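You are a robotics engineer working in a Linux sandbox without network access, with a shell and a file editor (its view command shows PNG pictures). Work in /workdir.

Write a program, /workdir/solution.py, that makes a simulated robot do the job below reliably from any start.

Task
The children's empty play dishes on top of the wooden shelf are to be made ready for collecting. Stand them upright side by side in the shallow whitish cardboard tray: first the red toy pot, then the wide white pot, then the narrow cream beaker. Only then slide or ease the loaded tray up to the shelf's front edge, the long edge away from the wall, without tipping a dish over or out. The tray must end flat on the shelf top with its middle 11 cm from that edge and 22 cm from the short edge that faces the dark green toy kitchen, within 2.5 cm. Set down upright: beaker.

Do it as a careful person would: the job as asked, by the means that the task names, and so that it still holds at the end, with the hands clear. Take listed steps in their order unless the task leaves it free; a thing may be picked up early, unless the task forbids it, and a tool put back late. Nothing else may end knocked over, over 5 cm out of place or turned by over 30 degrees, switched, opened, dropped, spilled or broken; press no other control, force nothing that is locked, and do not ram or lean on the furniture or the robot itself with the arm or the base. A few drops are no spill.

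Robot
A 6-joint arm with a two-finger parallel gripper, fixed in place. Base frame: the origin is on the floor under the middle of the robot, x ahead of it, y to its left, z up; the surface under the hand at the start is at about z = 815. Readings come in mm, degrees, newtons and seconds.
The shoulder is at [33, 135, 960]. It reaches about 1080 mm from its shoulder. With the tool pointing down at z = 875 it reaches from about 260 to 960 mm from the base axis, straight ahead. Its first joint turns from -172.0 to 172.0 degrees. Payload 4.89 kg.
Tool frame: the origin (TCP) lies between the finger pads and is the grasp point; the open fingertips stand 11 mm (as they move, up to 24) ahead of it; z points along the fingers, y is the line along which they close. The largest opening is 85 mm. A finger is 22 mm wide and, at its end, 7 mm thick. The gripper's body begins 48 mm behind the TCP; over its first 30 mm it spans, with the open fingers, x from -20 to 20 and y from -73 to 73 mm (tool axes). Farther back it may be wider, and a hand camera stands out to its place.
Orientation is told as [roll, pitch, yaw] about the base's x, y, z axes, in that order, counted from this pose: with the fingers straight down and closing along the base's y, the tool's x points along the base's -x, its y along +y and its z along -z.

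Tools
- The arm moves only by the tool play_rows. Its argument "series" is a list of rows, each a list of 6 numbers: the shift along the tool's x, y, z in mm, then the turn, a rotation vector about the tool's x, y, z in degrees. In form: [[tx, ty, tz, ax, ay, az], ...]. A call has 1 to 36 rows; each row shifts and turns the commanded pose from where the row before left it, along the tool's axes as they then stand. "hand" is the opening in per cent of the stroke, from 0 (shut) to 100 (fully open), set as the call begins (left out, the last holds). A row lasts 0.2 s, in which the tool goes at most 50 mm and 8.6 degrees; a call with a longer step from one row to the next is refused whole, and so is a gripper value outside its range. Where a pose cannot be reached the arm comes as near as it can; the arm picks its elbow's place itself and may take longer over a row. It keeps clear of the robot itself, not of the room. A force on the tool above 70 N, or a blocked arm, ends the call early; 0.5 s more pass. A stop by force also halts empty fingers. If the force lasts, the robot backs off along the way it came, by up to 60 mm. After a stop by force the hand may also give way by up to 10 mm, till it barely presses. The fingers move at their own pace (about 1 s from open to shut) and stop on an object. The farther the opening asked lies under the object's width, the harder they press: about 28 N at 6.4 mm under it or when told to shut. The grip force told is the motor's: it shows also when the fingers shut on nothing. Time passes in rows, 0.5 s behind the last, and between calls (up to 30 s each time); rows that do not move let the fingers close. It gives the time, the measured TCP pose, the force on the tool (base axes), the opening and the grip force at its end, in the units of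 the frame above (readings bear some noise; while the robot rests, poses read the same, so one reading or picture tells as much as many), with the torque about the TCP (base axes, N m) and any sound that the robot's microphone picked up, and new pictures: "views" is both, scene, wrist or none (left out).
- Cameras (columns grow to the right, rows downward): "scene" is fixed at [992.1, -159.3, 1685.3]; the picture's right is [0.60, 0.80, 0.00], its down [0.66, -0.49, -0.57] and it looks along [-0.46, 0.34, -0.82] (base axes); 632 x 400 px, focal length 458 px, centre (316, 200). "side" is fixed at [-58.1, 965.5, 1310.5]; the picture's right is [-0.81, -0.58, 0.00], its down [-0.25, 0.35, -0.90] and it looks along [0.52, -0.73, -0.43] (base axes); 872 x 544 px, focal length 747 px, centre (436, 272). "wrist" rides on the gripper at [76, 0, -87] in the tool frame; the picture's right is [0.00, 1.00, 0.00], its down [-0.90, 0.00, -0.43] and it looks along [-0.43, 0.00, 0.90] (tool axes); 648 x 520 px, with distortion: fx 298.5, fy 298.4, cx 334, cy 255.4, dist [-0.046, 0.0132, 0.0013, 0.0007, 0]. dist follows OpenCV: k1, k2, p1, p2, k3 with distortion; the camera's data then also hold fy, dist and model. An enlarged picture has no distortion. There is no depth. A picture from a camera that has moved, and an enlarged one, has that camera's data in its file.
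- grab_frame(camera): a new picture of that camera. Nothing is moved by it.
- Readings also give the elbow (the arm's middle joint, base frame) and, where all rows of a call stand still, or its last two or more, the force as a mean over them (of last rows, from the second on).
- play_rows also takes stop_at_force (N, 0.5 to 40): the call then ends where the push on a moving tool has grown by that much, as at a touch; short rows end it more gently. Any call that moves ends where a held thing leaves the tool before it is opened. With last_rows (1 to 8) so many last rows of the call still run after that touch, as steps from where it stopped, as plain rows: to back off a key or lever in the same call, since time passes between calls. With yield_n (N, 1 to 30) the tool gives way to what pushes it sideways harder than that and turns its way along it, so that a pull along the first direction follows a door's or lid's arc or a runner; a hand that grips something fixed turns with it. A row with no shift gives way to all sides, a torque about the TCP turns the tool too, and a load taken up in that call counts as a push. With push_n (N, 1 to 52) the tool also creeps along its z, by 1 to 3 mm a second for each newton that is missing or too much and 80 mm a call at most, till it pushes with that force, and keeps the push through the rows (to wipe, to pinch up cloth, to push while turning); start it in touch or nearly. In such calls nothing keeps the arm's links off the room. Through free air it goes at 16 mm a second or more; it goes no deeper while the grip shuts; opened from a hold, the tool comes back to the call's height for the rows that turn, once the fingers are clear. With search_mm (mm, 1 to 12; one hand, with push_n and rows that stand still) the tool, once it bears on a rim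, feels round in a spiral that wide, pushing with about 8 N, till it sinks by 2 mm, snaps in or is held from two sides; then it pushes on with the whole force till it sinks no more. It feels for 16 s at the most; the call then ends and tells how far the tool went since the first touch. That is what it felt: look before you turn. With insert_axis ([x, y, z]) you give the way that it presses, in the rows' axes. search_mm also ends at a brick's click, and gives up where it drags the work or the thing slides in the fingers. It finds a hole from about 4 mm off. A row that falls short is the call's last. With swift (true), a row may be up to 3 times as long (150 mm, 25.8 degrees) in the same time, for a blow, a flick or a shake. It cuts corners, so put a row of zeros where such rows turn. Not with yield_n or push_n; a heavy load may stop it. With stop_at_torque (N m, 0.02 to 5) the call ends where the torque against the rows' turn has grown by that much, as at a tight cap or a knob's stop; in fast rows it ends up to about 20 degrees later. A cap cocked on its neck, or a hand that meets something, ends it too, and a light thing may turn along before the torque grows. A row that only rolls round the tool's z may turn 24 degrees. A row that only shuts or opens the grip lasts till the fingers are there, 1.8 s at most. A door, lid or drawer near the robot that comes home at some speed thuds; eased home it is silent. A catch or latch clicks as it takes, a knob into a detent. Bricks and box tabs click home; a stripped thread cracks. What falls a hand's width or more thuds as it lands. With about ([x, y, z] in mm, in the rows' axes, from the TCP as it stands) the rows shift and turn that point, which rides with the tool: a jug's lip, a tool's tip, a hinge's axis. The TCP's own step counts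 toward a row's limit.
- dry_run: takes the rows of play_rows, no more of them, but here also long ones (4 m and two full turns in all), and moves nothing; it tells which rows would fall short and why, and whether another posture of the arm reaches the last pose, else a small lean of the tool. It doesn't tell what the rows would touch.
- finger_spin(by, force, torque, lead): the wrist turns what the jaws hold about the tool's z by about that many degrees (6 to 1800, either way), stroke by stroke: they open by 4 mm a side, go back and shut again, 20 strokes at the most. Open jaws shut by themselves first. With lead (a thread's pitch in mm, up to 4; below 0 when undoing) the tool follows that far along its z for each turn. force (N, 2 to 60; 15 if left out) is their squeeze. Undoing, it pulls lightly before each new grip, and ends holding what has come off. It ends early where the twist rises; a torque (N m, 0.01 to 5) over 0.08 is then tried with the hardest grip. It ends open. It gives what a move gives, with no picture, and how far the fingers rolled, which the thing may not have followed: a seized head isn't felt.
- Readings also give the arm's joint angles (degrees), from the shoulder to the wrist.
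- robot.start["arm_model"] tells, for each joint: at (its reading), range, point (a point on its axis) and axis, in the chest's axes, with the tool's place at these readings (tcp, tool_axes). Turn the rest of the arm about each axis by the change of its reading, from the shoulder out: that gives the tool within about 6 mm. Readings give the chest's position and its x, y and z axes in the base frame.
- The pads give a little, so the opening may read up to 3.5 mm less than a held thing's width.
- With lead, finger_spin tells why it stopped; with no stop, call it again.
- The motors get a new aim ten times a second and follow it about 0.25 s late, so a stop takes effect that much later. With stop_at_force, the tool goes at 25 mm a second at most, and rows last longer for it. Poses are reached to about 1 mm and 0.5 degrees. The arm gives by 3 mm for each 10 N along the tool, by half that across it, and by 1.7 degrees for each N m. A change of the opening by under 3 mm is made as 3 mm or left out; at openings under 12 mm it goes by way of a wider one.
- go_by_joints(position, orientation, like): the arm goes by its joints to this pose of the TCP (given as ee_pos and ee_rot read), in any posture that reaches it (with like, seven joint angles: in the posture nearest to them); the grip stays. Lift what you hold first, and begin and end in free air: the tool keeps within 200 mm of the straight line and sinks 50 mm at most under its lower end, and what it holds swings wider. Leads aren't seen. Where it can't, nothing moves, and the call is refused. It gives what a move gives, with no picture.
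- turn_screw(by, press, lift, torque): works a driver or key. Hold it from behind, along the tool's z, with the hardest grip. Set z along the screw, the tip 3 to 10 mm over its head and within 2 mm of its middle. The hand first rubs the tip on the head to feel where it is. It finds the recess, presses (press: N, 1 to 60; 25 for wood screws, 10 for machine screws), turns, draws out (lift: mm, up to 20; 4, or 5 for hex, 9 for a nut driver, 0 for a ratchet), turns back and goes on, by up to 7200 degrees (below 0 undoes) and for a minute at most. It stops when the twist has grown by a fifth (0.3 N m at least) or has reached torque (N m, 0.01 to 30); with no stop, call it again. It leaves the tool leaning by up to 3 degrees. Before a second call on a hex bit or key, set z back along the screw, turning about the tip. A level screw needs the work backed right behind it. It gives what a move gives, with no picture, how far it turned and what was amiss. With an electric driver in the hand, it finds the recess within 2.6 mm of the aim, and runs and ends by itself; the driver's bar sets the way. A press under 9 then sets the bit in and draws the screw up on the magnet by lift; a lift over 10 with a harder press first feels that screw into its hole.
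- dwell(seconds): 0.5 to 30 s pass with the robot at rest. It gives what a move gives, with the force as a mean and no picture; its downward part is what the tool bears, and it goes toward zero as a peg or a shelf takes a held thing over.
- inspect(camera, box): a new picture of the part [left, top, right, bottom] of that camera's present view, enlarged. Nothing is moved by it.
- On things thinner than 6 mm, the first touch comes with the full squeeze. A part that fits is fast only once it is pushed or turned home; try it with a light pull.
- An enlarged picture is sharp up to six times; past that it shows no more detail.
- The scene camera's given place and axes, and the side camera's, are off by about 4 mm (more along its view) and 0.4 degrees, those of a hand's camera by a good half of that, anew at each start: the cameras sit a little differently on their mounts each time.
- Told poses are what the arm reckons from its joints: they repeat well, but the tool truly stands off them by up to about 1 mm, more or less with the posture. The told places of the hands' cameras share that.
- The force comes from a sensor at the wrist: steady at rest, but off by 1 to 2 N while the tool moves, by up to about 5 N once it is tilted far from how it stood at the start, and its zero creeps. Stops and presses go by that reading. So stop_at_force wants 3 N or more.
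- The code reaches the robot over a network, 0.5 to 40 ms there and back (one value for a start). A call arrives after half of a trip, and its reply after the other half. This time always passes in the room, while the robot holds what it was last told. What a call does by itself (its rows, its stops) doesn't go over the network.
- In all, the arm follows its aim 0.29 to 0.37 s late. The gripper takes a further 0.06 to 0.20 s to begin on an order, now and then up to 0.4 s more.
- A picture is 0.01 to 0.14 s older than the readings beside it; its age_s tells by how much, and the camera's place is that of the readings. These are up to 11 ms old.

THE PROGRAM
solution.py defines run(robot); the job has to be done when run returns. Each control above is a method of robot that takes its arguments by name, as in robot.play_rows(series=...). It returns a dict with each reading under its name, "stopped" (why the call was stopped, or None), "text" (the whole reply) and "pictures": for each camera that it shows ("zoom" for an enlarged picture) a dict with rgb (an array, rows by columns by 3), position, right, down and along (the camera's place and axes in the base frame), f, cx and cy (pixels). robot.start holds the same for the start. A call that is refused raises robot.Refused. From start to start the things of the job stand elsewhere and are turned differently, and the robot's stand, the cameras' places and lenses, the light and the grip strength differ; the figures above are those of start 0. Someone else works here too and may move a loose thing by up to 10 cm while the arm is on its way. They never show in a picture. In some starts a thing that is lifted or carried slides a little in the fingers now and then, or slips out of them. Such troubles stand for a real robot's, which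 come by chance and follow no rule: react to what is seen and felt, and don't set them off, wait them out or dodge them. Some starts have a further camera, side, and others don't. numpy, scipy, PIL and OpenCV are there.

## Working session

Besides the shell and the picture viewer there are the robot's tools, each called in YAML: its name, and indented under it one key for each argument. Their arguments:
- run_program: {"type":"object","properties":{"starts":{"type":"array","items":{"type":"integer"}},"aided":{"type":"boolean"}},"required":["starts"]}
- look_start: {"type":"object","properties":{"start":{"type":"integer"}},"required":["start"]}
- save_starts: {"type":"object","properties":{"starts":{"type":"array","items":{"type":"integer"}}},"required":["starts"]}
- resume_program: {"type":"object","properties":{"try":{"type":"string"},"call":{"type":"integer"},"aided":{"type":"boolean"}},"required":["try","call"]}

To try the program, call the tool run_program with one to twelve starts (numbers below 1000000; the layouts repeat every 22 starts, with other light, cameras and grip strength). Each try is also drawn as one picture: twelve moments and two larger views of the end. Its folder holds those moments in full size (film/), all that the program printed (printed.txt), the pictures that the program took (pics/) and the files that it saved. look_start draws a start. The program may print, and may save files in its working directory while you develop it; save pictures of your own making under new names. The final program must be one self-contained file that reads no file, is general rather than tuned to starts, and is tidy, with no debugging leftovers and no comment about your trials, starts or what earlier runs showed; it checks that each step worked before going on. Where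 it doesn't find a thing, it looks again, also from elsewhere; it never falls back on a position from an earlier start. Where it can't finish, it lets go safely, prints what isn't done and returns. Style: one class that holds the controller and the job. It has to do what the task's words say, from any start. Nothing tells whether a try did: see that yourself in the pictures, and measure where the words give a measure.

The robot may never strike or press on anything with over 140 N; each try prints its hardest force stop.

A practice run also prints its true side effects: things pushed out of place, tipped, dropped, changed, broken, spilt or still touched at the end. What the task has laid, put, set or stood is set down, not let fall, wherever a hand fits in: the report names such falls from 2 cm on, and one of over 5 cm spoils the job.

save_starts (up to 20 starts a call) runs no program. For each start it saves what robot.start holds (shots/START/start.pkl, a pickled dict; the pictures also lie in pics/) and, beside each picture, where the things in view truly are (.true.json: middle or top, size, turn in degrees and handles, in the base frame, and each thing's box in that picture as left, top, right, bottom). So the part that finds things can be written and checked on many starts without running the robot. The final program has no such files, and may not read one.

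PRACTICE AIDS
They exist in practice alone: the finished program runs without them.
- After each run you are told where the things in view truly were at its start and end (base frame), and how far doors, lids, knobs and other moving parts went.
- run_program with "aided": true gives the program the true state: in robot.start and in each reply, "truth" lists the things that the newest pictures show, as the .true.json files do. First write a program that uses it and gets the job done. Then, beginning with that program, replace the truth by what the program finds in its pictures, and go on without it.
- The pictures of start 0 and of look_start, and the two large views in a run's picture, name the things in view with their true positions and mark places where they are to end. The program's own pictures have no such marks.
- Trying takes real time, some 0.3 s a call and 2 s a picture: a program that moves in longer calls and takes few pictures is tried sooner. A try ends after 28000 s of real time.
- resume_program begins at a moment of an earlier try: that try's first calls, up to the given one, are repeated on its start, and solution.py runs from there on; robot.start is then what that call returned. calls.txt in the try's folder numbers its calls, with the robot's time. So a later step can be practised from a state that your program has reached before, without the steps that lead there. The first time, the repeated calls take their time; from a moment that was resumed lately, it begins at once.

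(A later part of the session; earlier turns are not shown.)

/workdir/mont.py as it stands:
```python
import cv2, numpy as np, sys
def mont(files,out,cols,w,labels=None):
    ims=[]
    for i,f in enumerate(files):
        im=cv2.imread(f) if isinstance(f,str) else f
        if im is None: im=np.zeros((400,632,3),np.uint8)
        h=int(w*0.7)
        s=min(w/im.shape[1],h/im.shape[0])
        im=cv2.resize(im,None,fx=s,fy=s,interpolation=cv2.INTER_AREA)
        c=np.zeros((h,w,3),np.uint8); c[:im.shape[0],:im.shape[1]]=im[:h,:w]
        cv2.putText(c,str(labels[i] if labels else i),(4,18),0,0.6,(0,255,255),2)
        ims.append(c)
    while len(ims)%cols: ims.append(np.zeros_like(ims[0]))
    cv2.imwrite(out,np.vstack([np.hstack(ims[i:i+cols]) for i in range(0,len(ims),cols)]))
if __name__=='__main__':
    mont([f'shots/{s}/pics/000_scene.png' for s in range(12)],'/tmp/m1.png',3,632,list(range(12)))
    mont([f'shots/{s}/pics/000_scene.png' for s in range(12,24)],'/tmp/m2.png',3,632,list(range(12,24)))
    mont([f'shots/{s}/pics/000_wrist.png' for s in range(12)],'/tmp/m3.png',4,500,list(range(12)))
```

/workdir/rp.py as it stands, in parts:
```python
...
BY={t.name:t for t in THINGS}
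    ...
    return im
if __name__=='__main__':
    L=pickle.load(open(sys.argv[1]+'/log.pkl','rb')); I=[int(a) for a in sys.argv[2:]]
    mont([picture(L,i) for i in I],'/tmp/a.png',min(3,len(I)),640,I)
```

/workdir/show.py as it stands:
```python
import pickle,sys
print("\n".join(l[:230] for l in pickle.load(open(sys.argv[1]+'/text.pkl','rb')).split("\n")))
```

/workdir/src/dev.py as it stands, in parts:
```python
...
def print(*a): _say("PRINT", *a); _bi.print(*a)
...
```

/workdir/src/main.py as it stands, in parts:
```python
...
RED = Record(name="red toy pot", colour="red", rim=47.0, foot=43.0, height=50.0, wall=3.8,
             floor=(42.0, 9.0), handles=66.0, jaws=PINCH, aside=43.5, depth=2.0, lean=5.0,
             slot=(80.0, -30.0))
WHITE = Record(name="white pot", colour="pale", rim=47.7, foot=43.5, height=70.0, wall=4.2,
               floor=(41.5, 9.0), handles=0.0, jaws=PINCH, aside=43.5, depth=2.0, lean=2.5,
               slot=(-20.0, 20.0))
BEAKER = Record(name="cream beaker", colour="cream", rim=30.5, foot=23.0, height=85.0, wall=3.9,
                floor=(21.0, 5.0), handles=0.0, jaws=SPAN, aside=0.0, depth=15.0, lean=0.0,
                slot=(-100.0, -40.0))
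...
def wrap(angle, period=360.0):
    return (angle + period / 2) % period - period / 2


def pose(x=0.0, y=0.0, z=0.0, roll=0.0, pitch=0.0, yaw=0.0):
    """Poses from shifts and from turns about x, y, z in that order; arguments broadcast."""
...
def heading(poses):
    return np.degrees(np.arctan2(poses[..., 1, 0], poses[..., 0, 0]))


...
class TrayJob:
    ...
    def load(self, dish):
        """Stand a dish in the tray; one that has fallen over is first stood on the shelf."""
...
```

run_program:
  starts: [21,22,23,24,25,26,27,28,29,30,31,32]
  aided: true

```text
start 21: the program ran to its end; ended at 204 s after 113 calls; force stops 0; side effects: none; picture: runs/007_start21/film.png
truly, at the start (base frame, mm): toy pot middle [530.0, 178.0, 840.0], turned 80.0 degrees; white pairs tray middle [665.0, 411.0, 831.0], turned -45.0 degrees; white oil pot middle [344.0, 337.0, 850.0], turned 56.0 degrees; white beaker middle [408.0, 575.0, 858.0], turned 95.0 degrees; pine shelf top top [542.0, 377.0, 815.0], turned -45.0 degrees
truly, at the end (base frame, mm): toy pot middle [373.0, 332.0, 844.0], turned 30.0 degrees; white pairs tray middle [338.0, 412.0, 831.0], turned -45.0 degrees; white oil pot middle [337.0, 442.0, 854.0], turned 35.0 degrees; white beaker middle [237.0, 454.0, 862.0], turned 93.0 degrees; pine shelf top top [542.0, 377.0, 815.0], turned -45.0 degrees
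Setback: the hand fell short (stopped in row 7: the held thing left the tool; the commanded pose is now the measured one).
Setback: the tray has moved.
Setback: the tray has moved.
Done: the dishes stand in the tray, and the tray is at the front edge.

start 22: the program ran to its end; ended at 135 s after 76 calls; force stops 0; side effects: none; picture: runs/007_start22/film.png
truly, at the start (base frame, mm): toy pot middle [613.0, 54.0, 840.0], turned 42.0 degrees; white pairs tray middle [734.0, 310.0, 831.0], turned -45.0 degrees; white oil pot middle [520.0, 253.0, 850.0], turned -144.0 degrees; white beaker middle [501.0, 405.0, 858.0], turned -153.0 degrees; pine shelf top top [578.0, 342.0, 815.0], turned -45.0 degrees
truly, at the end (base frame, mm): toy pot middle [413.0, 301.0, 844.0], turned 31.0 degrees; white pairs tray middle [375.0, 379.0, 831.0], turned -45.0 degrees; white oil pot middle [375.0, 408.0, 854.0], turned -145.0 degrees; white beaker middle [276.0, 424.0, 862.0], turned -153.0 degrees; pine shelf top top [578.0, 342.0, 815.0], turned -45.0 degrees
Done: the dishes stand in the tray, and the tray is at the front edge.

start 23: the program ran to its end; ended at 179 s after 94 calls; force stops 0; side effects: none; picture: runs/007_start23/film.png
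truly, at the start (base frame, mm): toy pot middle [736.0, 66.0, 840.0], turned 168.0 degrees; white pairs tray middle [803.0, 321.0, 831.0], turned -45.0 degrees; white oil pot middle [523.0, 218.0, 850.0], turned -75.0 degrees; white beaker middle [486.0, 431.0, 858.0], turned 16.0 degrees; pine shelf top top [613.0, 377.0, 815.0], turned -45.0 degrees
truly, at the end (base frame, mm): toy pot middle [441.0, 333.0, 844.0], turned -153.0 degrees; white pairs tray middle [410.0, 411.0, 831.0], turned -45.0 degrees; white oil pot middle [408.0, 440.0, 854.0], turned -88.0 degrees; white beaker middle [310.0, 452.0, 862.0], turned 16.0 degrees; pine shelf top top [613.0, 377.0, 815.0], turned -45.0 degrees
Setback: the red toy pot has moved.
Setback: the tray has moved.
Done: the dishes stand in the tray, and the tray is at the front edge.

start 24: the program ran to its end; ended at 138 s after 77 calls; force stops 0; side effects: none; picture: runs/007_start24/film.png
truly, at the start (base frame, mm): toy pot middle [621.0, 45.0, 840.0], turned 38.0 degrees; white pairs tray middle [677.0, 304.0, 831.0], turned -45.0 degrees; white oil pot middle [460.0, 209.0, 850.0], turned -33.0 degrees; white beaker middle [455.0, 420.0, 858.0], turned 108.0 degrees; pine shelf top top [578.0, 342.0, 815.0], turned -45.0 degrees
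truly, at the end (base frame, mm): toy pot middle [410.0, 291.0, 844.0], turned 28.0 degrees; white pairs tray middle [373.0, 376.0, 831.0], turned -46.0 degrees; white oil pot middle [373.0, 401.0, 854.0], turned -33.0 degrees; white beaker middle [274.0, 420.0, 862.0], turned 108.0 degrees; pine shelf top top [578.0, 342.0, 815.0], turned -45.0 degrees
Done: the dishes stand in the tray, and the tray is at the front edge.

start 25: the program ran to its end; ended at 562 s after 216 calls; force stops 0; side effects: none; picture: runs/007_start25/film.png
truly, at the start (base frame, mm): toy pot middle [642.0, 204.0, 840.0], turned 125.0 degrees; white pairs tray middle [786.0, 376.0, 831.0], turned -45.0 degrees; white oil pot middle [489.0, 325.0, 850.0], turned -149.0 degrees; white beaker middle [540.0, 451.0, 858.0], turned 62.0 degrees; pine shelf top top [613.0, 448.0, 815.0], turned -45.0 degrees
truly, at the end (base frame, mm): toy pot middle [482.0, 578.0, 840.0], turned 163.0 degrees; white pairs tray middle [786.0, 376.0, 831.0], turned -45.0 degrees; white oil pot middle [489.0, 325.0, 850.0], turned -149.0 degrees; white beaker middle [540.0, 451.0, 858.0], turned 62.0 degrees; pine shelf top top [613.0, 448.0, 815.0], turned -45.0 degrees
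Setback: the red toy pot did not touch down at the expected height.
Setback: the tray could not be found.
Setback: the tray could not be found.
Setback: the tray could not be found.
Setback: the tray could not be found.
Setback: the tray could not be found.
Setback: the tray could not be found.
Setback: the tray could not be found.
Setback: the tray could not be found.
Setback: the tray could not be found.
Setback: the tray could not be found.
Setback: the tray could not be found.
Setback: the tray could not be found.
Setback: the tray could not be found.
Setback: the tray could not be found.
Setback: the tray could not be found.
Not done: loading the red toy pot, loading the white pot, loading the cream beaker, sliding the tray.

start 26: the program ran to its end; ended at 201 s after 107 calls; force stops 0; side effects: none; picture: runs/007_start26/film.png
truly, at the start (base frame, mm): toy pot middle [699.0, 114.0, 840.0], turned -65.0 degrees; white pairs tray middle [719.0, 360.0, 831.0], turned -45.0 degrees; white oil pot middle [501.0, 286.0, 850.0], turned 102.0 degrees; white beaker middle [527.0, 523.0, 858.0], turned -125.0 degrees; pine shelf top top [648.0, 342.0, 815.0], turned -45.0 degrees
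truly, at the end (base frame, mm): toy pot middle [477.0, 292.0, 844.0], turned -152.0 degrees; white pairs tray middle [445.0, 375.0, 831.0], turned -45.0 degrees; white oil pot middle [444.0, 396.0, 854.0], turned 92.0 degrees; white beaker middle [348.0, 413.0, 862.0], turned -124.0 degrees; pine shelf top top [648.0, 342.0, 815.0], turned -45.0 degrees
Setback: the hand fell short (stopped in row 7: the force on the tool changed by as much as was asked; the commanded pose now lies on the row's line, as far along as the tool got).
Setback: the tray has moved.
Setback: the tray has moved.
Done: the dishes stand in the tray, and the tray is at the front edge.

start 27: the program ran to its end; ended at 639 s after 195 calls; force stops 0; side effects: toy pot was dropped, not set down; picture: runs/007_start27/film.png
truly, at the start (base frame, mm): toy pot middle [729.0, 8.0, 840.0], turned -45.0 degrees; white pairs tray middle [871.0, 173.0, 831.0], turned -45.0 degrees; white oil pot middle [571.0, 175.0, 850.0], turned -76.0 degrees; white beaker middle [583.0, 375.0, 858.0], turned 7.0 degrees; pine shelf top top [648.0, 342.0, 815.0], turned -45.0 degrees
truly, at the end (base frame, mm): toy pot middle [-391.0, -203.0, 25.0], turned 17.0 degrees; white pairs tray middle [872.0, 170.0, 831.0], turned -44.0 degrees; white oil pot middle [571.0, 175.0, 850.0], turned -76.0 degrees; white beaker middle [583.0, 375.0, 858.0], turned 7.0 degrees; pine shelf top top [648.0, 342.0, 815.0], turned -45.0 degrees
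Setback: the red toy pot did not touch down at the expected height.
Setback: the tray could not be found.
Setback: the tray could not be found.
Setback: the tray could not be found.
Setback: the hand fell short (stopped in row 1: the held thing left the tool; the commanded pose is now the measured one).
Setback: the red toy pot could not be found.
Setback: the red toy pot could not be found.
Setback: the red toy pot could not be found.
Setback: the red toy pot could not be found.
Setback: the red toy pot could not be found.
Setback: the red toy pot could not be found.
Setback: the red toy pot could not be found.
Setback: the red toy pot could not be found.
Setback: the red toy pot could not be found.
Setback: the red toy pot could not be found.
Setback: the red toy pot could not be found.
Not done: loading the red toy pot, loading the white pot, loading the cream beaker, sliding the tray.

start 28: the program ran to its end; ended at 201 s after 108 calls; force stops 0; side effects: none; picture: runs/007_start28/film.png
truly, at the start (base frame, mm): toy pot middle [682.0, 91.0, 840.0], turned -142.0 degrees; white pairs tray middle [821.0, 268.0, 831.0], turned -45.0 degrees; white oil pot middle [559.0, 184.0, 850.0], turned -114.0 degrees; white beaker middle [509.0, 333.0, 858.0], turned -156.0 degrees; pine shelf top top [578.0, 413.0, 815.0], turned -45.0 degrees
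truly, at the end (base frame, mm): toy pot middle [411.0, 369.0, 844.0], turned -147.0 degrees; white pairs tray middle [374.0, 448.0, 831.0], turned -45.0 degrees; white oil pot middle [375.0, 477.0, 854.0], turned -117.0 degrees; white beaker middle [275.0, 490.0, 862.0], turned -149.0 degrees; pine shelf top top [578.0, 413.0, 815.0], turned -45.0 degrees
Setback: the hand fell short (stopped in row 5: the held thing left the tool; the commanded pose is now the measured one).
Setback: the tray has moved.
Setback: the tray has moved.
Done: the dishes stand in the tray, and the tray is at the front edge.

start 29: the program ran to its end; ended at 138 s after 78 calls; force stops 0; side effects: none; picture: runs/007_start29/film.png
truly, at the start (base frame, mm): toy pot middle [614.0, 192.0, 840.0], turned 69.0 degrees; white pairs tray middle [739.0, 375.0, 831.0], turned -45.0 degrees; white oil pot middle [470.0, 267.0, 850.0], turned 31.0 degrees; white beaker middle [443.0, 416.0, 858.0], turned 104.0 degrees; pine shelf top top [613.0, 377.0, 815.0], turned -45.0 degrees
truly, at the end (base frame, mm): toy pot middle [446.0, 332.0, 844.0], turned 30.0 degrees; white pairs tray middle [409.0, 411.0, 831.0], turned -45.0 degrees; white oil pot middle [409.0, 437.0, 854.0], turned 29.0 degrees; white beaker middle [310.0, 453.0, 862.0], turned 105.0 degrees; pine shelf top top [613.0, 377.0, 815.0], turned -45.0 degrees
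Done: the dishes stand in the tray, and the tray is at the front edge.

start 30: the program ran to its end; ended at 157 s after 85 calls; force stops 0; side effects: none; picture: runs/007_start30/film.png
truly, at the start (base frame, mm): toy pot middle [733.0, 91.0, 840.0], turned -174.0 degrees; white pairs tray middle [827.0, 327.0, 831.0], turned -45.0 degrees; white oil pot middle [583.0, 203.0, 850.0], turned -45.0 degrees; white beaker middle [537.0, 310.0, 858.0], turned -169.0 degrees; pine shelf top top [613.0, 377.0, 815.0], turned -45.0 degrees
truly, at the end (base frame, mm): toy pot middle [450.0, 328.0, 844.0], turned -151.0 degrees; white pairs tray middle [412.0, 409.0, 831.0], turned -45.0 degrees; white oil pot middle [413.0, 440.0, 854.0], turned -45.0 degrees; white beaker middle [315.0, 450.0, 862.0], turned -169.0 degrees; pine shelf top top [613.0, 377.0, 815.0], turned -45.0 degrees
Setback: the red toy pot has moved.
Done: the dishes stand in the tray, and the tray is at the front edge.

start 31: the program ran to its end; ended at 160 s after 86 calls; force stops 0; side effects: none; picture: runs/007_start31/film.png
truly, at the start (base frame, mm): toy pot middle [723.0, 80.0, 840.0], turned 168.0 degrees; white pairs tray middle [841.0, 260.0, 831.0], turned -45.0 degrees; white oil pot middle [590.0, 266.0, 850.0], turned 132.0 degrees; white beaker middle [524.0, 360.0, 858.0], turned -89.0 degrees; pine shelf top top [613.0, 377.0, 815.0], turned -45.0 degrees; orange block box lid middle [390.0, 373.0, 686.0], turned -45.0 degrees
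truly, at the end (base frame, mm): toy pot middle [447.0, 327.0, 844.0], turned -152.0 degrees; white pairs tray middle [411.0, 408.0, 831.0], turned -45.0 degrees; white oil pot middle [413.0, 435.0, 854.0], turned 87.0 degrees; white beaker middle [316.0, 449.0, 862.0], turned -98.0 degrees; pine shelf top top [613.0, 377.0, 815.0], turned -45.0 degrees
Setback: the tray has moved.
Done: the dishes stand in the tray, and the tray is at the front edge.

start 32: the program ran to its end; ended at 160 s after 85 calls; force stops 0; side effects: none; picture: runs/007_start32/film.png
truly, at the start (base frame, mm): toy pot middle [652.0, 166.0, 840.0], turned 134.0 degrees; white pairs tray middle [752.0, 380.0, 831.0], turned -45.0 degrees; white oil pot middle [543.0, 276.0, 850.0], turned 95.0 degrees; white beaker middle [437.0, 415.0, 858.0], turned 81.0 degrees; pine shelf top top [648.0, 413.0, 815.0], turned -45.0 degrees
truly, at the end (base frame, mm): toy pot middle [481.0, 365.0, 844.0], turned -151.0 degrees; white pairs tray middle [443.0, 447.0, 831.0], turned -45.0 degrees; white oil pot middle [446.0, 471.0, 854.0], turned 93.0 degrees; white beaker middle [345.0, 488.0, 862.0], turned 81.0 degrees; pine shelf top top [648.0, 413.0, 815.0], turned -45.0 degrees
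Setback: the tray has moved.
Done: the dishes stand in the tray, and the tray is at the front edge.
```

```bash
cd /workdir; export OMP_NUM_THREADS=1 OPENBLAS_NUM_THREADS=1; cat > tr.py <<'E'
# annotate the text log with the truth (aided runs)
from rp import *
TN={'toy pot':RED.name,'white oil pot':WHITE.name,'white beaker':BEAKER.name,'white pairs tray':'tray'}
def tpose(t):
    if 'top' in t: return pose(*t['top'],yaw=t['yaw'])
    return pose(*t['centre'][:2],t['centre'][2]-BY[TN[t['name']]].height/2,yaw=t['yaw'])
def truths(L):
    T={}; out=[]
    for x in L:
        for t in x.get('truth') or []:
            if t['name'] in TN: T[TN[t['name']]]=dict(t,fresh=len(out))
        out.append(dict(T))
    return out
if __name__=='__main__':
    d=sys.argv[1]; a,b=(int(sys.argv[2]),int(sys.argv[3])) if len(sys.argv)>2 else (0,9999)
    L=pickle.load(open(d+'/log.pkl','rb')); T=truths(L); i=0
    for l in pickle.load(open(d+'/text.pkl','rb')).split("\n"):
        w=l.split()
        if w and w[0].isdigit():
            i=int(w[0]); l=l.replace(" None None None None None None []","").replace(" None []","")
            for n,t in T[i].items():
                o=T[i-1].get(n)
                if o and (np.abs(np.subtract(o['centre'],t['centre'])).max()>2.5 or abs(o['tilt']-t['tilt'])>2): l=l[:150]+f"  <{n}: {t['centre']} tilt {t['tilt']}>"
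        else:
            for n,s in L[i].get('seen',{}).items():
                if l.strip().startswith(n) and s and n in T[i]:
                    e=s['pose']@pose(z=BY[n].height/2); l+=f"  err {(e[:3,3]-T[i][n]['centre']).round(0)} {wrap(heading(e)-T[i][n]['yaw'],180) if n in('tray',RED.name) else 0:.0f}"
        if a<=i<=b: print(l[:260])
E
python tr.py runs/007_start25 0 50
```

```text
1 play_rows 2 {'hand': 100.0} 1.1 [555.8, 217.2, 1174.8] [0.1, 0.0, -0.3] [0.4, -0.3, -0.4] 85.2
2 grab_frame 0 {'camera': 'scene'}
3 grab_frame 0 {'camera': 'wrist'}
4 play_rows 9 {} 4.1 [424.0, 514.3, 1174.6] [-0.2, 0.1, 45.0] [0.0, -0.1, -0.1] 85.2
5 grab_frame 0 {'camera': 'wrist'}
6 play_rows 9 {} 6.6 [657.5, 280.3, 1174.1] [0.2, -0.1, 45.1] [-0.2, 0.1, 0.1] 85.2
7 grab_frame 0 {'camera': 'wrist'}
shelf [613.6 445.6 815. ] -45.310804204637186 goal [410.8 481.4 815. ] cast [3.4 4.2]
   route 1
8 play_rows 1 {'hand': 100.0} 8.7 [658.1, 279.0, 1175.2] [0.1, -0.1, 44.6] [0.2, 0.1, -0.1] 85.2
9 grab_frame 0 {'camera': 'wrist'}
      tray (174,74,0) h-0 t0 score 1.07 shown 1.00   err [ 3. -2.  0.] -0
      red toy pot (192,-150,0) h-10 t0 score 0.84 shown 1.00   err [-0. -0.  0.] -0
      white pot (-2,-172,0) h-0 t0 score 0.95 shown 1.00   err [1. 1. 0.] 0
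      cream beaker (-55,-46,0) h-0 t0 score 0.84 shown 1.00   err [ 2.  2. -0.] 0
   route 1
10 play_rows 13 {'hand': 35.294117647058826} 15.3 [687.5, 234.7, 993.0] [-5.1, -0.2, -55.5] [0.8, 0.7, 0.6] 30.8
11 grab_frame 0 {'camera': 'wrist'}
      tray (174,72,0) h-0 t0 score 0.80 shown 0.55 d 3   err [ 0. -3.  0.] -1
      red toy pot (191,-152,0) h-9 t0 score 0.75 shown 1.00 d 2   err [-2. -1.  0.] 1
   route 1
12 play_rows 2 {} 18.1 [680.0, 231.1, 922.9] [-5.1, -0.1, -54.3] [0.4, 0.3, 0.4] 30.8
13 grab_frame 0 {'camera': 'wrist'}
      tray (174,72,0) h-0 t0 score 0.66 shown 0.41 d 2   err [ 2. -4.  0.] -1
      red toy pot (191,-152,0) h-9 t0 score 0.63 shown 0.89 d 1   err [-2. -1.  0.] 1
14 play_rows 1 {} 20.2 [680.0, 231.3, 922.7] [-5.0, -0.1, -54.3] [0.4, 0.3, 0.7] 30.8
15 play_rows 6 {'stop_at_force': 6} 23.3 [674.0, 228.9, 862.7] [-4.9, 0.3, -54.3] [0.6, 0.4, 0.3] 30.8
16 grab_frame 0 {'camera': 'wrist'}
      tray (196,73,0) h-0 t0 score 0.57 shown 0.35 d 22   err [ 17. -19.   0.] -0
      red toy pot (191,-154,0) h-11 t0 score 0.56 shown 0.80 d 1   err [-3. -2.  0.] -1
17 play_rows 1 {'hand': 0.0} 26.5 [674.0, 228.8, 862.9] [-4.9, 0.3, -54.4] [0.2, 0.3, 0.3] 4.4  <red toy pot: [637.0, 203.0, 840.0] tilt 0>
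18 grab_frame 0 {'camera': 'wrist'}
19 play_rows 6 {} 28.6 [674.5, 228.3, 908.6] [-4.8, 0.3, -54.3] [0.5, 0.2, -0.2] 4.4  <red toy pot: [638.0, 202.0, 886.0] tilt 0>
20 grab_frame 0 {'camera': 'wrist'}
      tray (230,72,0) h-0 t0 score 0.67 shown 0.45 d 34   err [ 41. -44.   0.] -1
   spot [ 80. -30.   4.] 75 merit 33.6
   route 2
21 play_rows 23 {} 35.2 [839.4, 292.2, 908.2] [-5.0, 0.2, 29.1] [0.0, -0.4, -0.2] 4.4  <red toy pot: [862.0, 253.0, 885.0] tilt 0>
22 grab_frame 0 {'camera': 'wrist'}
      tray (218,75,0) h-0 t0 score 0.57 shown 0.37 d 13   err [ 34. -33.   0.] -1
   spot [ 80. -30.   4.] 75 merit 36.2
   route 1
23 play_rows 1 {} 37.4 [833.5, 302.7, 910.1] [-5.4, 0.0, 29.5] [0.6, -0.4, -0.3] 4.4  <red toy pot: [856.0, 263.0, 888.0] tilt 0>
24 play_rows 16 {'stop_at_force': 4} 39.2 [832.8, 303.6, 893.7] [-5.4, 0.0, 29.6] [0.0, -0.5, 0.4] 4.4 stopped in row 6: the force on the tool changed  <red toy pot: [855.0, 264.0, 872.0] tilt 1>
PRINT Setback: the red toy pot did not touch down at the expected height.
25 play_rows 8 {} 41.5 [833.3, 303.2, 1006.1] [-5.0, -0.2, 29.6] [-0.1, 0.0, -0.2] 4.4  <red toy pot: [856.0, 264.0, 983.0] tilt 0>
   route 1
26 play_rows 15 {} 45.3 [610.4, 328.0, 1174.7] [0.0, 0.1, 44.5] [0.5, 0.2, -0.2] 4.4  <red toy pot: [640.0, 297.0, 1148.0] tilt 5>
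27 grab_frame 0 {'camera': 'wrist'}
      white pot (-1,-173,0) h-0 t0 score 0.98 shown 1.00 d 1   err [ 1. -0.  0.] 0
      cream beaker (-54,-47,0) h-0 t0 score 0.78 shown 1.00 d 1   err [ 2.  1. -0.] 0
   route 1
28 play_rows 14 {} 49.6 [425.8, 513.2, 1145.1] [-0.1, -0.3, 44.9] [0.4, -0.3, -0.5] 4.4  <red toy pot: [456.0, 483.0, 1119.0] tilt 5>
29 grab_frame 0 {'camera': 'wrist'}
      tray (219,71,0) h0 t0 score 0.53 shown 0.31 d 4 fallen?  err [ 32. -36.   0.] 0
      white pot (1,-175,0) h-0 t0 score 0.87 shown 1.00 d 3   err [ 1. -3.  0.] 0
   route 1
30 play_rows 17 {} 55.0 [658.3, 279.3, 1145.3] [0.1, 0.1, 44.9] [-0.2, -0.1, -0.3] 4.4  <red toy pot: [689.0, 249.0, 1119.0] tilt 5>
31 grab_frame 0 {'camera': 'wrist'}
      tray (173,75,0) h0 t0 score 0.71 shown 0.40 d 45 fallen?  err [ 2. -1.  0.] -0
      white pot (-2,-172,0) h-0 t0 score 0.93 shown 1.00 d 4   err [1. 1. 0.] 0
      cream beaker (-55,-46,0) h-0 t0 score 0.82 shown 1.00 d 1   err [ 2.  2. -0.] 0
   route 1
32 play_rows 9 {} 59.1 [553.5, 386.3, 1114.2] [-0.3, 0.3, 9.8] [0.5, 0.1, 0.2] 4.4  <red toy pot: [561.0, 344.0, 1088.0] tilt 5>
33 grab_frame 0 {'camera': 'wrist'}
      tray (174,72,0) h0 t0 score 0.49 shown 0.34 d 2 fallen?  err [ 1. -3.  0.] -0
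      white pot (-1,-175,0) h-0 t0 score 0.96 shown 1.00 d 3   err [-0. -2.  0.] 0
      cream beaker (-54,-49,0) h-0 t0 score 0.78 shown 1.00 d 4   err [ 1. -2. -0.] 0
   route 1
34 play_rows 17 {} 64.8 [679.7, 257.1, 1085.5] [0.0, -0.2, 74.2] [0.1, -0.3, 0.1] 4.4  <red toy pot: [721.0, 245.0, 1059.0] tilt 5>
35 grab_frame 0 {'camera': 'wrist'}
      tray (170,77,0) h1 t0 score 0.48 shown 0.36 d 4 fallen?  err [2. 3. 0.] 1
      white pot (-2,-171,0) h-0 t0 score 0.90 shown 1.00 d 5   err [2. 2. 0.] 0
      cream beaker (-56,-45,0) h-0 t0 score 0.82 shown 1.00 d 5   err [ 3.  3. -0.] 0
   route 1
36 play_rows 20 {} 71.4 [411.2, 527.2, 1085.2] [0.1, -0.1, 74.9] [0.5, -0.2, -0.4] 4.4  <red toy pot: [453.0, 516.0, 1059.0] tilt 5>
37 grab_frame 0 {'camera': 'wrist'}
      tray (175,73,0) h-0 t0 score 0.60 shown 0.45 d 2 fallen?  err [ 3. -3.  0.] -1
      white pot (-1,-172,0) h-0 t0 score 0.67 shown 0.43 d 2   err [2. 0. 0.] 0
      cream beaker (-53,-47,0) h-0 t0 score 0.34 shown 1.00 d 4   err [ 3. -1. -0.] 0
PRINT Setback: the tray could not be found.
   route 1
38 play_rows 14 {} 77.1 [594.0, 344.4, 1175.7] [-0.2, -0.1, 44.6] [-0.4, 0.0, -0.5] 4.4  <red toy pot: [624.0, 314.0, 1149.0] tilt 5>
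39 grab_frame 0 {'camera': 'wrist'}
      tray (173,73,0) h0 t0 score 0.50 shown 0.24 d 2   err [ 1. -1.  0.] 0
      white pot (-1,-173,0) h-0 t0 score 0.99 shown 1.00 d 3   err [ 1. -0.  0.] 0
      cream beaker (-54,-48,0) h-0 t0 score 0.76 shown 1.00 d 4   err [ 2. -1. -0.] 0
   route 1
40 play_rows 13 {} 82.0 [427.0, 513.0, 1145.7] [0.2, 0.1, 44.6] [0.2, -0.2, -0.4] 4.4  <red toy pot: [457.0, 482.0, 1119.0] tilt 5>
41 grab_frame 0 {'camera': 'wrist'}
      tray (176,70,0) h1 t0 score 0.58 shown 0.29 d 5 fallen?  err [ 2. -6.  0.] 0
      white pot (1,-175,0) h-0 t0 score 0.87 shown 1.00 d 3   err [ 1. -3.  0.] 0
   route 1
42 play_rows 17 {} 87.3 [659.1, 279.2, 1144.8] [0.0, 0.0, 44.6] [-0.2, 0.4, -0.5] 4.4  <red toy pot: [689.0, 248.0, 1118.0] tilt 5>
43 grab_frame 0 {'camera': 'wrist'}
      tray (173,74,0) h-0 t0 score 0.71 shown 0.40 d 0 fallen?  err [ 2. -1.  0.] -0
      white pot (-2,-172,0) h-0 t0 score 0.92 shown 1.00 d 4   err [1. 1. 0.] 0
      cream beaker (-55,-46,0) h-0 t0 score 0.80 shown 1.00 d 2   err [ 2.  1. -0.] 0
   route 1
44 play_rows 9 {} 91.3 [552.4, 385.2, 1115.9] [-0.1, -0.2, 10.2] [-0.1, -0.2, 0.1] 4.0  <red toy pot: [560.0, 343.0, 1089.0] tilt 5>
45 grab_frame 0 {'camera': 'wrist'}
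      tray (174,71,0) h-0 t0 score 0.48 shown 0.33 d 4 fallen?  err [ 1. -4.  0.] -1
      white pot (-1,-175,0) h-0 t0 score 0.96 shown 1.00 d 3   err [-0. -2.  0.] 0
      cream beaker (-54,-49,0) h-0 t0 score 0.74 shown 1.00 d 3   err [ 1. -1. -0.] 0
   route 1
46 play_rows 17 {} 96.9 [679.3, 256.9, 1084.8] [0.2, 0.0, 74.2] [0.0, 0.0, -0.4] 4.0  <red toy pot: [721.0, 245.0, 1058.0] tilt 5>
47 grab_frame 0 {'camera': 'wrist'}
      tray (167,78,0) h2 t0 score 0.48 shown 0.34 d 7 fallen?  err [1. 6. 0.] 2
      white pot (-3,-171,0) h-0 t0 score 0.90 shown 1.00 d 5   err [1. 3. 0.] 0
      cream beaker (-56,-44,0) h-0 t0 score 0.83 shown 1.00 d 5   err [ 3.  3. -0.] 0
   route 1
48 play_rows 20 {} 103.2 [412.1, 527.3, 1084.6] [0.2, 0.1, 74.6] [0.1, 0.0, 0.2] 4.0  <red toy pot: [453.0, 516.0, 1058.0] tilt 5>
49 grab_frame 0 {'camera': 'wrist'}
      tray (175,73,0) h-0 t0 score 0.62 shown 0.45 d 2 fallen?  err [ 3. -3.  0.] -0
      white pot (-1,-172,0) h-0 t0 score 0.67 shown 0.43 d 3   err [2. 0. 0.] 0
      cream beaker (-53,-48,0) h-0 t0 score 0.31 shown 1.00 d 4   err [ 3. -1. -0.] 0
PRINT Setback: the tray could not be found.
   route 1
50 play_rows 14 {} 109.0 [594.0, 345.3, 1176.8] [-0.3, -0.1, 44.8] [-0.1, 0.1, -0.2] 4.0  <red toy pot: [625.0, 315.0, 1150.0] tilt 5>
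```

```bash
cd /workdir; export OMP_NUM_THREADS=1 OPENBLAS_NUM_THREADS=1; python tr.py runs/007_start27 17 32
```

```text
17 play_rows 1 {'hand': 0.0} 25.1 [759.0, 40.5, 863.0] [-4.9, 0.1, -44.0] [-0.1, 0.5, 0.9] 4.3
18 grab_frame 0 {'camera': 'wrist'}
19 play_rows 6 {} 27.4 [758.3, 40.6, 909.0] [-4.8, 0.2, -44.0] [-0.5, 0.6, -0.4] 4.3  <red toy pot: [727.0, 8.0, 886.0] tilt 0>
20 grab_frame 0 {'camera': 'wrist'}
      tray (312,39,0) h-0 t0 score 0.65 shown 0.42 d 16   err [ 25. -27.   0.] -0
   spot [ 80. -40.   4.] 90 merit 32.6
   route 2
21 play_rows 24 {} 34.1 [893.7, 92.5, 908.8] [-5.2, 0.2, 45.1] [0.0, 0.1, -0.5] 4.1  <red toy pot: [926.0, 61.0, 886.0] tilt 0>
22 grab_frame 0 {'camera': 'wrist'}
      tray (295,38,0) h0 t0 score 0.61 shown 0.50 d 17   err [ 13. -15.   0.] 0
   spot [ 80. -30.   4.] 90 merit 35.7
   route 1
23 play_rows 1 {} 36.2 [888.9, 110.3, 909.4] [-4.7, -0.3, 45.0] [0.1, -0.2, -1.0] 4.1  <red toy pot: [921.0, 79.0, 886.0] tilt 1>
24 play_rows 16 {'stop_at_force': 4} 38.2 [889.3, 110.6, 891.6] [-4.9, -0.4, 45.0] [-0.5, 0.2, -0.4] 4.1 stopped in row 7: the force on the tool chang  <tray: [872.0, 170.0, 831.0] tilt 0>
PRINT Setback: the red toy pot did not touch down at the expected height.
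25 play_rows 8 {} 40.5 [889.2, 110.8, 1005.9] [-4.9, 0.1, 45.0] [-0.1, 0.6, -0.8] 4.1  <red toy pot: [921.0, 79.0, 983.0] tilt 1>
   route 1
26 play_rows 15 {} 44.4 [667.1, 198.7, 1174.1] [0.1, -0.1, 45.0] [-0.6, 0.4, -0.6] 4.1  <red toy pot: [698.0, 169.0, 1147.0] tilt 5>
27 grab_frame 0 {'camera': 'wrist'}
      tray (276,37,0) h1 t0 score 0.34 shown 0.37 d 19   err [-3.  0.  0.] 0
      white pot (63,-173,0) h-0 t0 score 1.02 shown 1.00 d 1   err [ 0. -3.  0.] 0
      cream beaker (-70,-23,0) h-0 t0 score 0.85 shown 1.00 d 0   err [-0. -3. -0.] 0
   route 1
28 play_rows 15 {} 49.5 [459.9, 404.7, 1144.3] [0.1, -0.1, 45.0] [0.2, 0.7, -0.7] 4.1  <red toy pot: [491.0, 375.0, 1117.0] tilt 5>
29 grab_frame 0 {'camera': 'wrist'}
      tray (279,39,0) h2 t0 score 0.56 shown 0.35 d 4 fallen?  err [ 1. -1.  0.] 1
      white pot (64,-172,0) h-0 t0 score 0.85 shown 1.00 d 1   err [ 1. -3.  0.] 0
   route 1
30 play_rows 17 {} 54.9 [695.3, 173.6, 1146.6] [-0.2, 0.0, 45.0] [-0.8, 0.7, -0.3] 4.1  <red toy pot: [726.0, 143.0, 1120.0] tilt 5>
31 grab_frame 0 {'camera': 'wrist'}
      tray (278,37,0) h1 t0 score 0.55 shown 0.40 d 3 fallen?  err [-1. -1.  0.] -0
      white pot (64,-173,0) h-0 t0 score 0.98 shown 1.00 d 1   err [ 0. -3.  0.] 0
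      cream beaker (-70,-23,0) h-0 t0 score 0.88 shown 1.00 d 0   err [-0. -3. -0.] 0
   route 1
32 play_rows 9 {} 59.6 [588.1, 278.6, 1114.2] [0.0, 0.1, 10.4] [-0.4, 0.0, -0.3] 4.1  <red toy pot: [596.0, 237.0, 1087.0] tilt 5>
```

```bash
cd /workdir; export OMP_NUM_THREADS=1 OPENBLAS_NUM_THREADS=1; for s in 21 28; do echo == $s; python tr.py runs/007_start$s | grep -B12 -A14 "PRINT.*held thing" | cut -c1-230; done; echo == 26; python tr.py runs/007_start26 | grep -B8 -A12 "PRINT.*force on" | cut -c1-260
```

```text
== 21
      white pot (-113,-167,0) h0 t0 score 0.95 shown 0.88 d 1   err [-1.  3.  0.] 0
33 play_rows 1 {} 50.9 [320.0, 378.9, 942.9] [-2.3, 0.2, 29.9] [0.2, 0.2, 0.1] 30.4
34 play_rows 6 {'stop_at_force': 6} 54.0 [320.9, 377.8, 883.7] [-2.5, -0.2, 30.2] [0.3, 0.1, 0.4] 30.4
35 grab_frame 0 {'camera': 'wrist'}
      white pot (-113,-167,0) h0 t0 score 0.96 shown 0.83 d 1   err [-1.  3.  0.] 0
36 play_rows 1 {'hand': 0.0} 55.8 [320.9, 377.7, 883.7] [-2.5, -0.1, 30.2] [0.2, 0.1, 0.7] 3.4
37 grab_frame 0 {'camera': 'wrist'}
38 play_rows 6 {} 57.9 [320.4, 377.2, 929.4] [-2.5, -0.1, 30.2] [0.0, 0.3, -0.6] 3.4  <white pot: [343.0, 338.0, 896.0] tilt 0>
39 grab_frame 0 {'camera': 'wrist'}
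   spot [-20.  20.   4.] 0 merit 34.4
   route 1
40 play_rows 17 {} 60.2 [446.7, 417.4, 929.5] [-2.5, 0.0, 30.2] [-0.1, 0.3, 0.0] 0.0 stopped in row 7: the held thing left the tool; the commanded pos  <white pot: [407.0, 377.0, 850.0] tilt 0>
PRINT Setback: the hand fell short (stopped in row 7: the held thing left the tool; the commanded pose is now the measured one).
41 play_rows 1 {'hand': 25.88235294117647} 61.7 [446.9, 417.4, 929.5] [-2.5, 0.0, 30.2] [-0.1, 0.0, -0.1] 22.0
42 play_rows 6 {} 63.5 [444.3, 420.2, 1005.4] [-2.5, -0.1, 30.2] [-0.2, -0.2, -0.3] 22.0
   route 1
43 play_rows 5 {'hand': 100.0} 65.3 [450.3, 350.1, 1174.7] [-0.1, -0.1, 45.2] [-0.1, -0.1, -0.1] 85.1
44 grab_frame 0 {'camera': 'wrist'}
      tray (63,110,0) h0 t0 score 0.90 shown 0.90 d 0   err [-2.  0.  0.] 0
      red toy pot (145,78,4) h-106 t0 score 0.69 shown 0.84 d 1   err [-1.  1.  0.] -1
      white pot (-95,-96,0) h0 t0 score 1.01 shown 1.00   err [-1. -0.  0.] 0
      cream beaker (-233,44,0) h0 t0 score 0.92 shown 0.95 d 0   err [-1. -1. -0.] 0
   route 1
45 play_rows 8 {'hand': 35.294117647058826} 69.9 [392.6, 329.3, 1013.0] [2.5, 0.0, -15.0] [-0.1, -0.3, -0.1] 30.4
46 grab_frame 0 {'camera': 'wrist'}
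      tray (64,110,0) h-0 t0 score 0.72 shown 0.65 d 0   err [-2.  0.  0.] -0
      white pot (-95,-95,0) h0 t0 score 0.98 shown 0.97 d 1   err [-1.  1.  0.] 0
== 28
      cream beaker (8,-105,0) h-0 t0 score 0.63 shown 1.00 d 1   err [-1. -1. -0.] 0
51 play_rows 1 {} 80.5 [508.0, 332.3, 944.6] [-0.1, 0.2, 30.0] [0.1, -0.3, 0.0] 85.3
52 play_rows 6 {'stop_at_force': 6} 83.6 [508.9, 332.6, 885.3] [0.1, -0.2, 30.5] [0.0, -0.2, -0.3] 84.8
53 grab_frame 0 {'camera': 'wrist'}
      cream beaker (8,-105,0) h-0 t0 score 0.63 shown 1.00 d 0   err [-0. -0. -0.] 0
54 play_rows 1 {'hand': 58.8235294117647} 85.4 [508.8, 332.6, 886.0] [0.1, -0.3, 30.5] [-0.3, 0.3, 1.5] 59.6
55 grab_frame 0 {'camera': 'wrist'}
56 play_rows 6 {} 87.5 [508.8, 332.8, 931.5] [0.1, -0.3, 30.5] [0.1, 0.2, -0.8] 59.6  <cream beaker: [509.0, 333.0, 903.0] tilt 0>
57 grab_frame 0 {'camera': 'wrist'}
   spot [-100.  -40.    4.] 0 merit 35.8
   route 1
58 play_rows 11 {} 89.6 [596.8, 324.0, 931.5] [0.2, -0.1, 30.5] [-0.1, 0.7, -0.2] 50.0 stopped in row 5: the held thing left the tool; the commanded p  <cream beaker: [535.0, 335.0, 859.0] tilt 4>
PRINT Setback: the hand fell short (stopped in row 5: the held thing left the tool; the commanded pose is now the measured one).
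59 play_rows 1 {'hand': 91.76470588235294} 91.1 [597.3, 323.8, 931.1] [0.2, -0.2, 30.5] [-0.5, 0.1, -0.4] 77.9  <cream beaker: [538.0, 337.0, 858.0] tilt 0>
60 play_rows 5 {} 92.8 [597.3, 323.8, 1005.6] [0.1, -0.2, 30.5] [0.2, 0.3, -0.7] 77.9
   route 1
61 play_rows 5 {'hand': 100.0} 94.5 [623.1, 246.0, 1175.0] [0.0, -0.1, 45.3] [-0.2, 0.2, -0.5] 85.3
62 grab_frame 0 {'camera': 'wrist'}
      tray (273,70,0) h0 t0 score 0.91 shown 0.87 d 0   err [-1.  2.  0.] 0
      red toy pot (358,40,4) h77 t0 score 0.72 shown 1.00 d 1   err [ 1. -1.  0.] -1
      white pot (256,92,4) h-0 t0 score 0.69 shown 1.00 d 1   err [1. 1. 0.] 0
      cream beaker (26,-82,0) h-0 t0 score 0.73 shown 1.00   err [-1. -1. -0.] 0
   route 1
63 play_rows 8 {'hand': 100.0} 99.0 [537.3, 336.4, 1015.1] [-0.2, 0.1, -14.8] [0.3, 0.0, 0.0] 85.3
64 grab_frame 0 {'camera': 'wrist'}
      tray (275,70,0) h0 t0 score 0.73 shown 0.73 d 2   err [1. 1. 0.] 0
      red toy pot (360,39,4) h78 t0 score 0.36 shown 0.71 d 3   err [ 2. -3.  0.] 0
== 26
      red toy pot (198,-123,0) h-20 t0 score 0.71 shown 1.00 d 2   err [ 1. -4.  0.] -0
   route 1
12 play_rows 2 {} 15.7 [655.1, 90.1, 922.6] [-4.9, 0.2, 114.8] [-0.1, 0.0, 1.1] 30.8
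13 grab_frame 0 {'camera': 'wrist'}
      tray (38,67,0) h-0 t0 score 0.54 shown 0.37 d 4   err [ 3. -3.  0.] -0
      red toy pot (198,-123,0) h-20 t0 score 0.71 shown 0.88 d 1   err [ 1. -4.  0.] -0
14 play_rows 1 {} 17.6 [656.6, 89.3, 923.1] [-5.0, -0.3, 114.8] [0.0, 0.4, 0.5] 30.8
15 play_rows 7 {'stop_at_force': 6} 20.3 [659.6, 90.7, 880.4] [-5.1, -0.2, 114.8] [0.0, 0.4, 2.1] 30.8 stopped in row 7: the force on the tool changed  <red toy pot: [712.0, 48.0, 840.0] tilt 0>
PRINT Setback: the hand fell short (stopped in row 7: the force on the tool changed by as much as was asked; the commanded pose now lies on the row's line, as far along as the tool got).
16 play_rows 9 {} 22.8 [648.8, 86.8, 1003.8] [-5.1, 0.3, 114.8] [0.5, 0.4, 0.5] 30.8
   route 1
17 play_rows 9 {'hand': 100.0} 25.3 [582.6, 283.4, 1175.9] [0.1, -0.2, 44.4] [0.0, 0.3, -0.1] 85.2
18 grab_frame 0 {'camera': 'wrist'}
      tray (36,62,0) h-0 t0 score 1.03 shown 0.95 d 1   err [-2. -5.  0.] -1
      red toy pot (250,-164,0) h-19 t0 score 0.69 shown 1.00 d 66   err [-5. -3.  0.] -0
      white pot (-66,-144,0) h-0 t0 score 1.03 shown 1.00 d 0   err [-2. -3.  0.] 0
      cream beaker (-215,41,0) h-0 t0 score 0.86 shown 1.00 d 1   err [-1. -4. -0.] 0
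   route 1
19 play_rows 9 {'hand': 35.294117647058826} 30.3 [658.1, 20.1, 992.8] [-4.7, -0.2, 116.0] [-0.5, 0.1, 0.3] 30.0
20 grab_frame 0 {'camera': 'wrist'}
      tray (39,67,0) h-0 t0 score 0.65 shown 0.45 d 6   err [ 4. -3.  0.] -0
```

```bash
cd /workdir; export OMP_NUM_THREADS=1 OPENBLAS_NUM_THREADS=1; for s in 21 23 26 31; do echo == $s; python tr.py runs/007_start$s | grep -B13 "PRINT.*tray has" | grep -v "pot\|beaker" | cut -c1-200 | head -24; done; for s in runs/007*; do python tr.py $s | grep SLID | sed "s|^|$s|"; done
```

```text
== 21
   route 1
83 play_rows 2 {} 135.3 [588.9, 337.1, 909.2] [0.3, 0.1, -44.5] [0.2, 0.2, 0.0] 30.0
84 grab_frame 0 {'camera': 'wrist'}
      tray (57,112,0) h-0 t0 score 0.58 shown 0.52 d 7   err [-5.  6.  0.] -0
85 play_rows 1 {} 138.0 [590.2, 336.9, 909.7] [-0.1, 0.0, -45.1] [-0.1, 0.0, -0.2] 30.0
86 play_rows 7 {'stop_at_force': 6} 141.2 [588.8, 336.6, 848.4] [-0.1, 0.0, -44.5] [-0.1, 0.2, 0.2] 30.0
87 grab_frame 0 {'camera': 'wrist'}
      tray (51,112,0) h-0 t0 score 0.62 shown 0.41 d 13   err [-9. 11.  0.] -0
PRINT Setback: the tray has moved.
--
   route 1
93 play_rows 2 {} 155.5 [589.0, 337.0, 909.1] [0.3, -0.3, -45.3] [0.2, -0.1, 0.2] 30.4
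94 grab_frame 0 {'camera': 'wrist'}
      tray (62,112,0) h-0 t0 score 0.58 shown 0.51 d 3   err [-1.  3.  0.] -0
95 play_rows 1 {} 158.2 [589.1, 337.1, 909.4] [0.3, 0.1, -44.8] [0.0, -0.1, 0.2] 30.4
96 play_rows 7 {'stop_at_force': 6} 161.2 [589.1, 337.4, 849.0] [-0.3, 0.0, -44.8] [0.2, 0.1, 0.1] 30.4
97 grab_frame 0 {'camera': 'wrist'}
      tray (96,112,0) h-0 t0 score 0.64 shown 0.45 d 33   err [ 23. -21.   0.] -0
PRINT Setback: the tray has moved.
== 23
   route 1
74 play_rows 2 {} 126.5 [726.0, 246.1, 908.0] [-0.2, 0.0, -44.3] [-0.2, 0.0, 0.7] 30.4
75 grab_frame 0 {'camera': 'wrist'}
      tray (180,96,0) h0 t0 score 0.61 shown 0.53 d 6   err [ 3. -1.  0.] 0
76 play_rows 1 {} 129.7 [727.1, 246.4, 909.4] [-0.2, 0.0, -44.3] [-0.1, -0.1, 0.6] 30.4
77 play_rows 7 {'stop_at_force': 6} 132.8 [726.9, 247.5, 850.0] [0.4, 0.2, -44.3] [-0.2, 0.2, 0.8] 30.4
78 grab_frame 0 {'camera': 'wrist'}
      tray (150,96,0) h0 t0 score 0.62 shown 0.41 d 25   err [-19.  20.   0.] 0
PRINT Setback: the tray has moved.
== 26
   route 1
77 play_rows 2 {} 130.5 [643.0, 281.4, 908.4] [0.1, -0.1, -45.3] [0.2, 0.1, 0.2] 30.0
78 grab_frame 0 {'camera': 'wrist'}
      tray (31,63,0) h0 t0 score 0.63 shown 0.50 d 5   err [-5. -0.  0.] -0
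79 play_rows 1 {} 133.9 [643.0, 281.4, 909.6] [0.2, -0.1, -45.3] [-0.3, 0.3, 0.8] 30.0
80 play_rows 7 {'stop_at_force': 6} 137.0 [643.2, 281.5, 848.6] [-0.3, 0.1, -45.3] [0.1, -0.1, 0.5] 30.0
81 grab_frame 0 {'camera': 'wrist'}
      tray (23,63,0) h-0 t0 score 0.60 shown 0.41 d 13   err [-10.   5.   0.] -0
PRINT Setback: the tray has moved.
--
   route 1
87 play_rows 2 {} 152.4 [643.0, 282.3, 909.4] [-0.2, -0.1, -45.4] [0.0, 0.5, 0.6] 30.4
88 grab_frame 0 {'camera': 'wrist'}
      tray (30,63,0) h-0 t0 score 0.61 shown 0.50 d 6   err [-5.  0.  0.] -0
89 play_rows 1 {} 155.5 [643.0, 282.0, 908.5] [0.0, 0.4, -45.9] [0.0, 0.0, 0.5] 30.4
90 play_rows 6 {'stop_at_force': 6} 158.5 [642.7, 281.7, 849.4] [0.3, -0.2, -45.5] [-1.0, -0.1, 0.7] 30.4
91 grab_frame 0 {'camera': 'wrist'}
      tray (24,63,0) h-0 t0 score 0.61 shown 0.41 d 12   err [-10.   5.   0.] -1
PRINT Setback: the tray has moved.
== 31
   route 1
66 play_rows 12 {'hand': 35.294117647058826} 106.8 [768.4, 184.4, 978.8] [0.0, 0.0, -44.7] [0.2, -0.2, -0.5] 30.4
67 grab_frame 0 {'camera': 'wrist'}
      tray (253,80,0) h0 t0 score 0.61 shown 0.50 d 11   err [  8. -10.   0.] 0
   route 1
68 play_rows 2 {} 110.8 [767.6, 183.7, 908.8] [-0.1, 0.0, -44.8] [1.2, 0.4, 0.3] 30.4
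69 grab_frame 0 {'camera': 'wrist'}
      tray (255,80,0) h-0 t0 score 0.58 shown 0.52 d 13   err [ 10. -11.   0.] -0
PRINT Setback: the tray has moved.
runs/007_start24      SLID [ 0.3  5.7 -5.3] 3.5
runs/007_start26      SLID [ 0.1 -2.   6.4] 0.8
runs/007_start27      SLID [-0.9  0.3 12.4] 1.4
runs/007_start27      SLID [ 1.5 -0.9  6.8] 2.5
runs/007_start27      SLID [-3.5 19.7 15.3] 21.1
runs/007_start32      SLID [-1.   6.9  5.6] 9.8
runs/007_start32      SLID [ 0.2 -6.8 -2.4] 9.8
```

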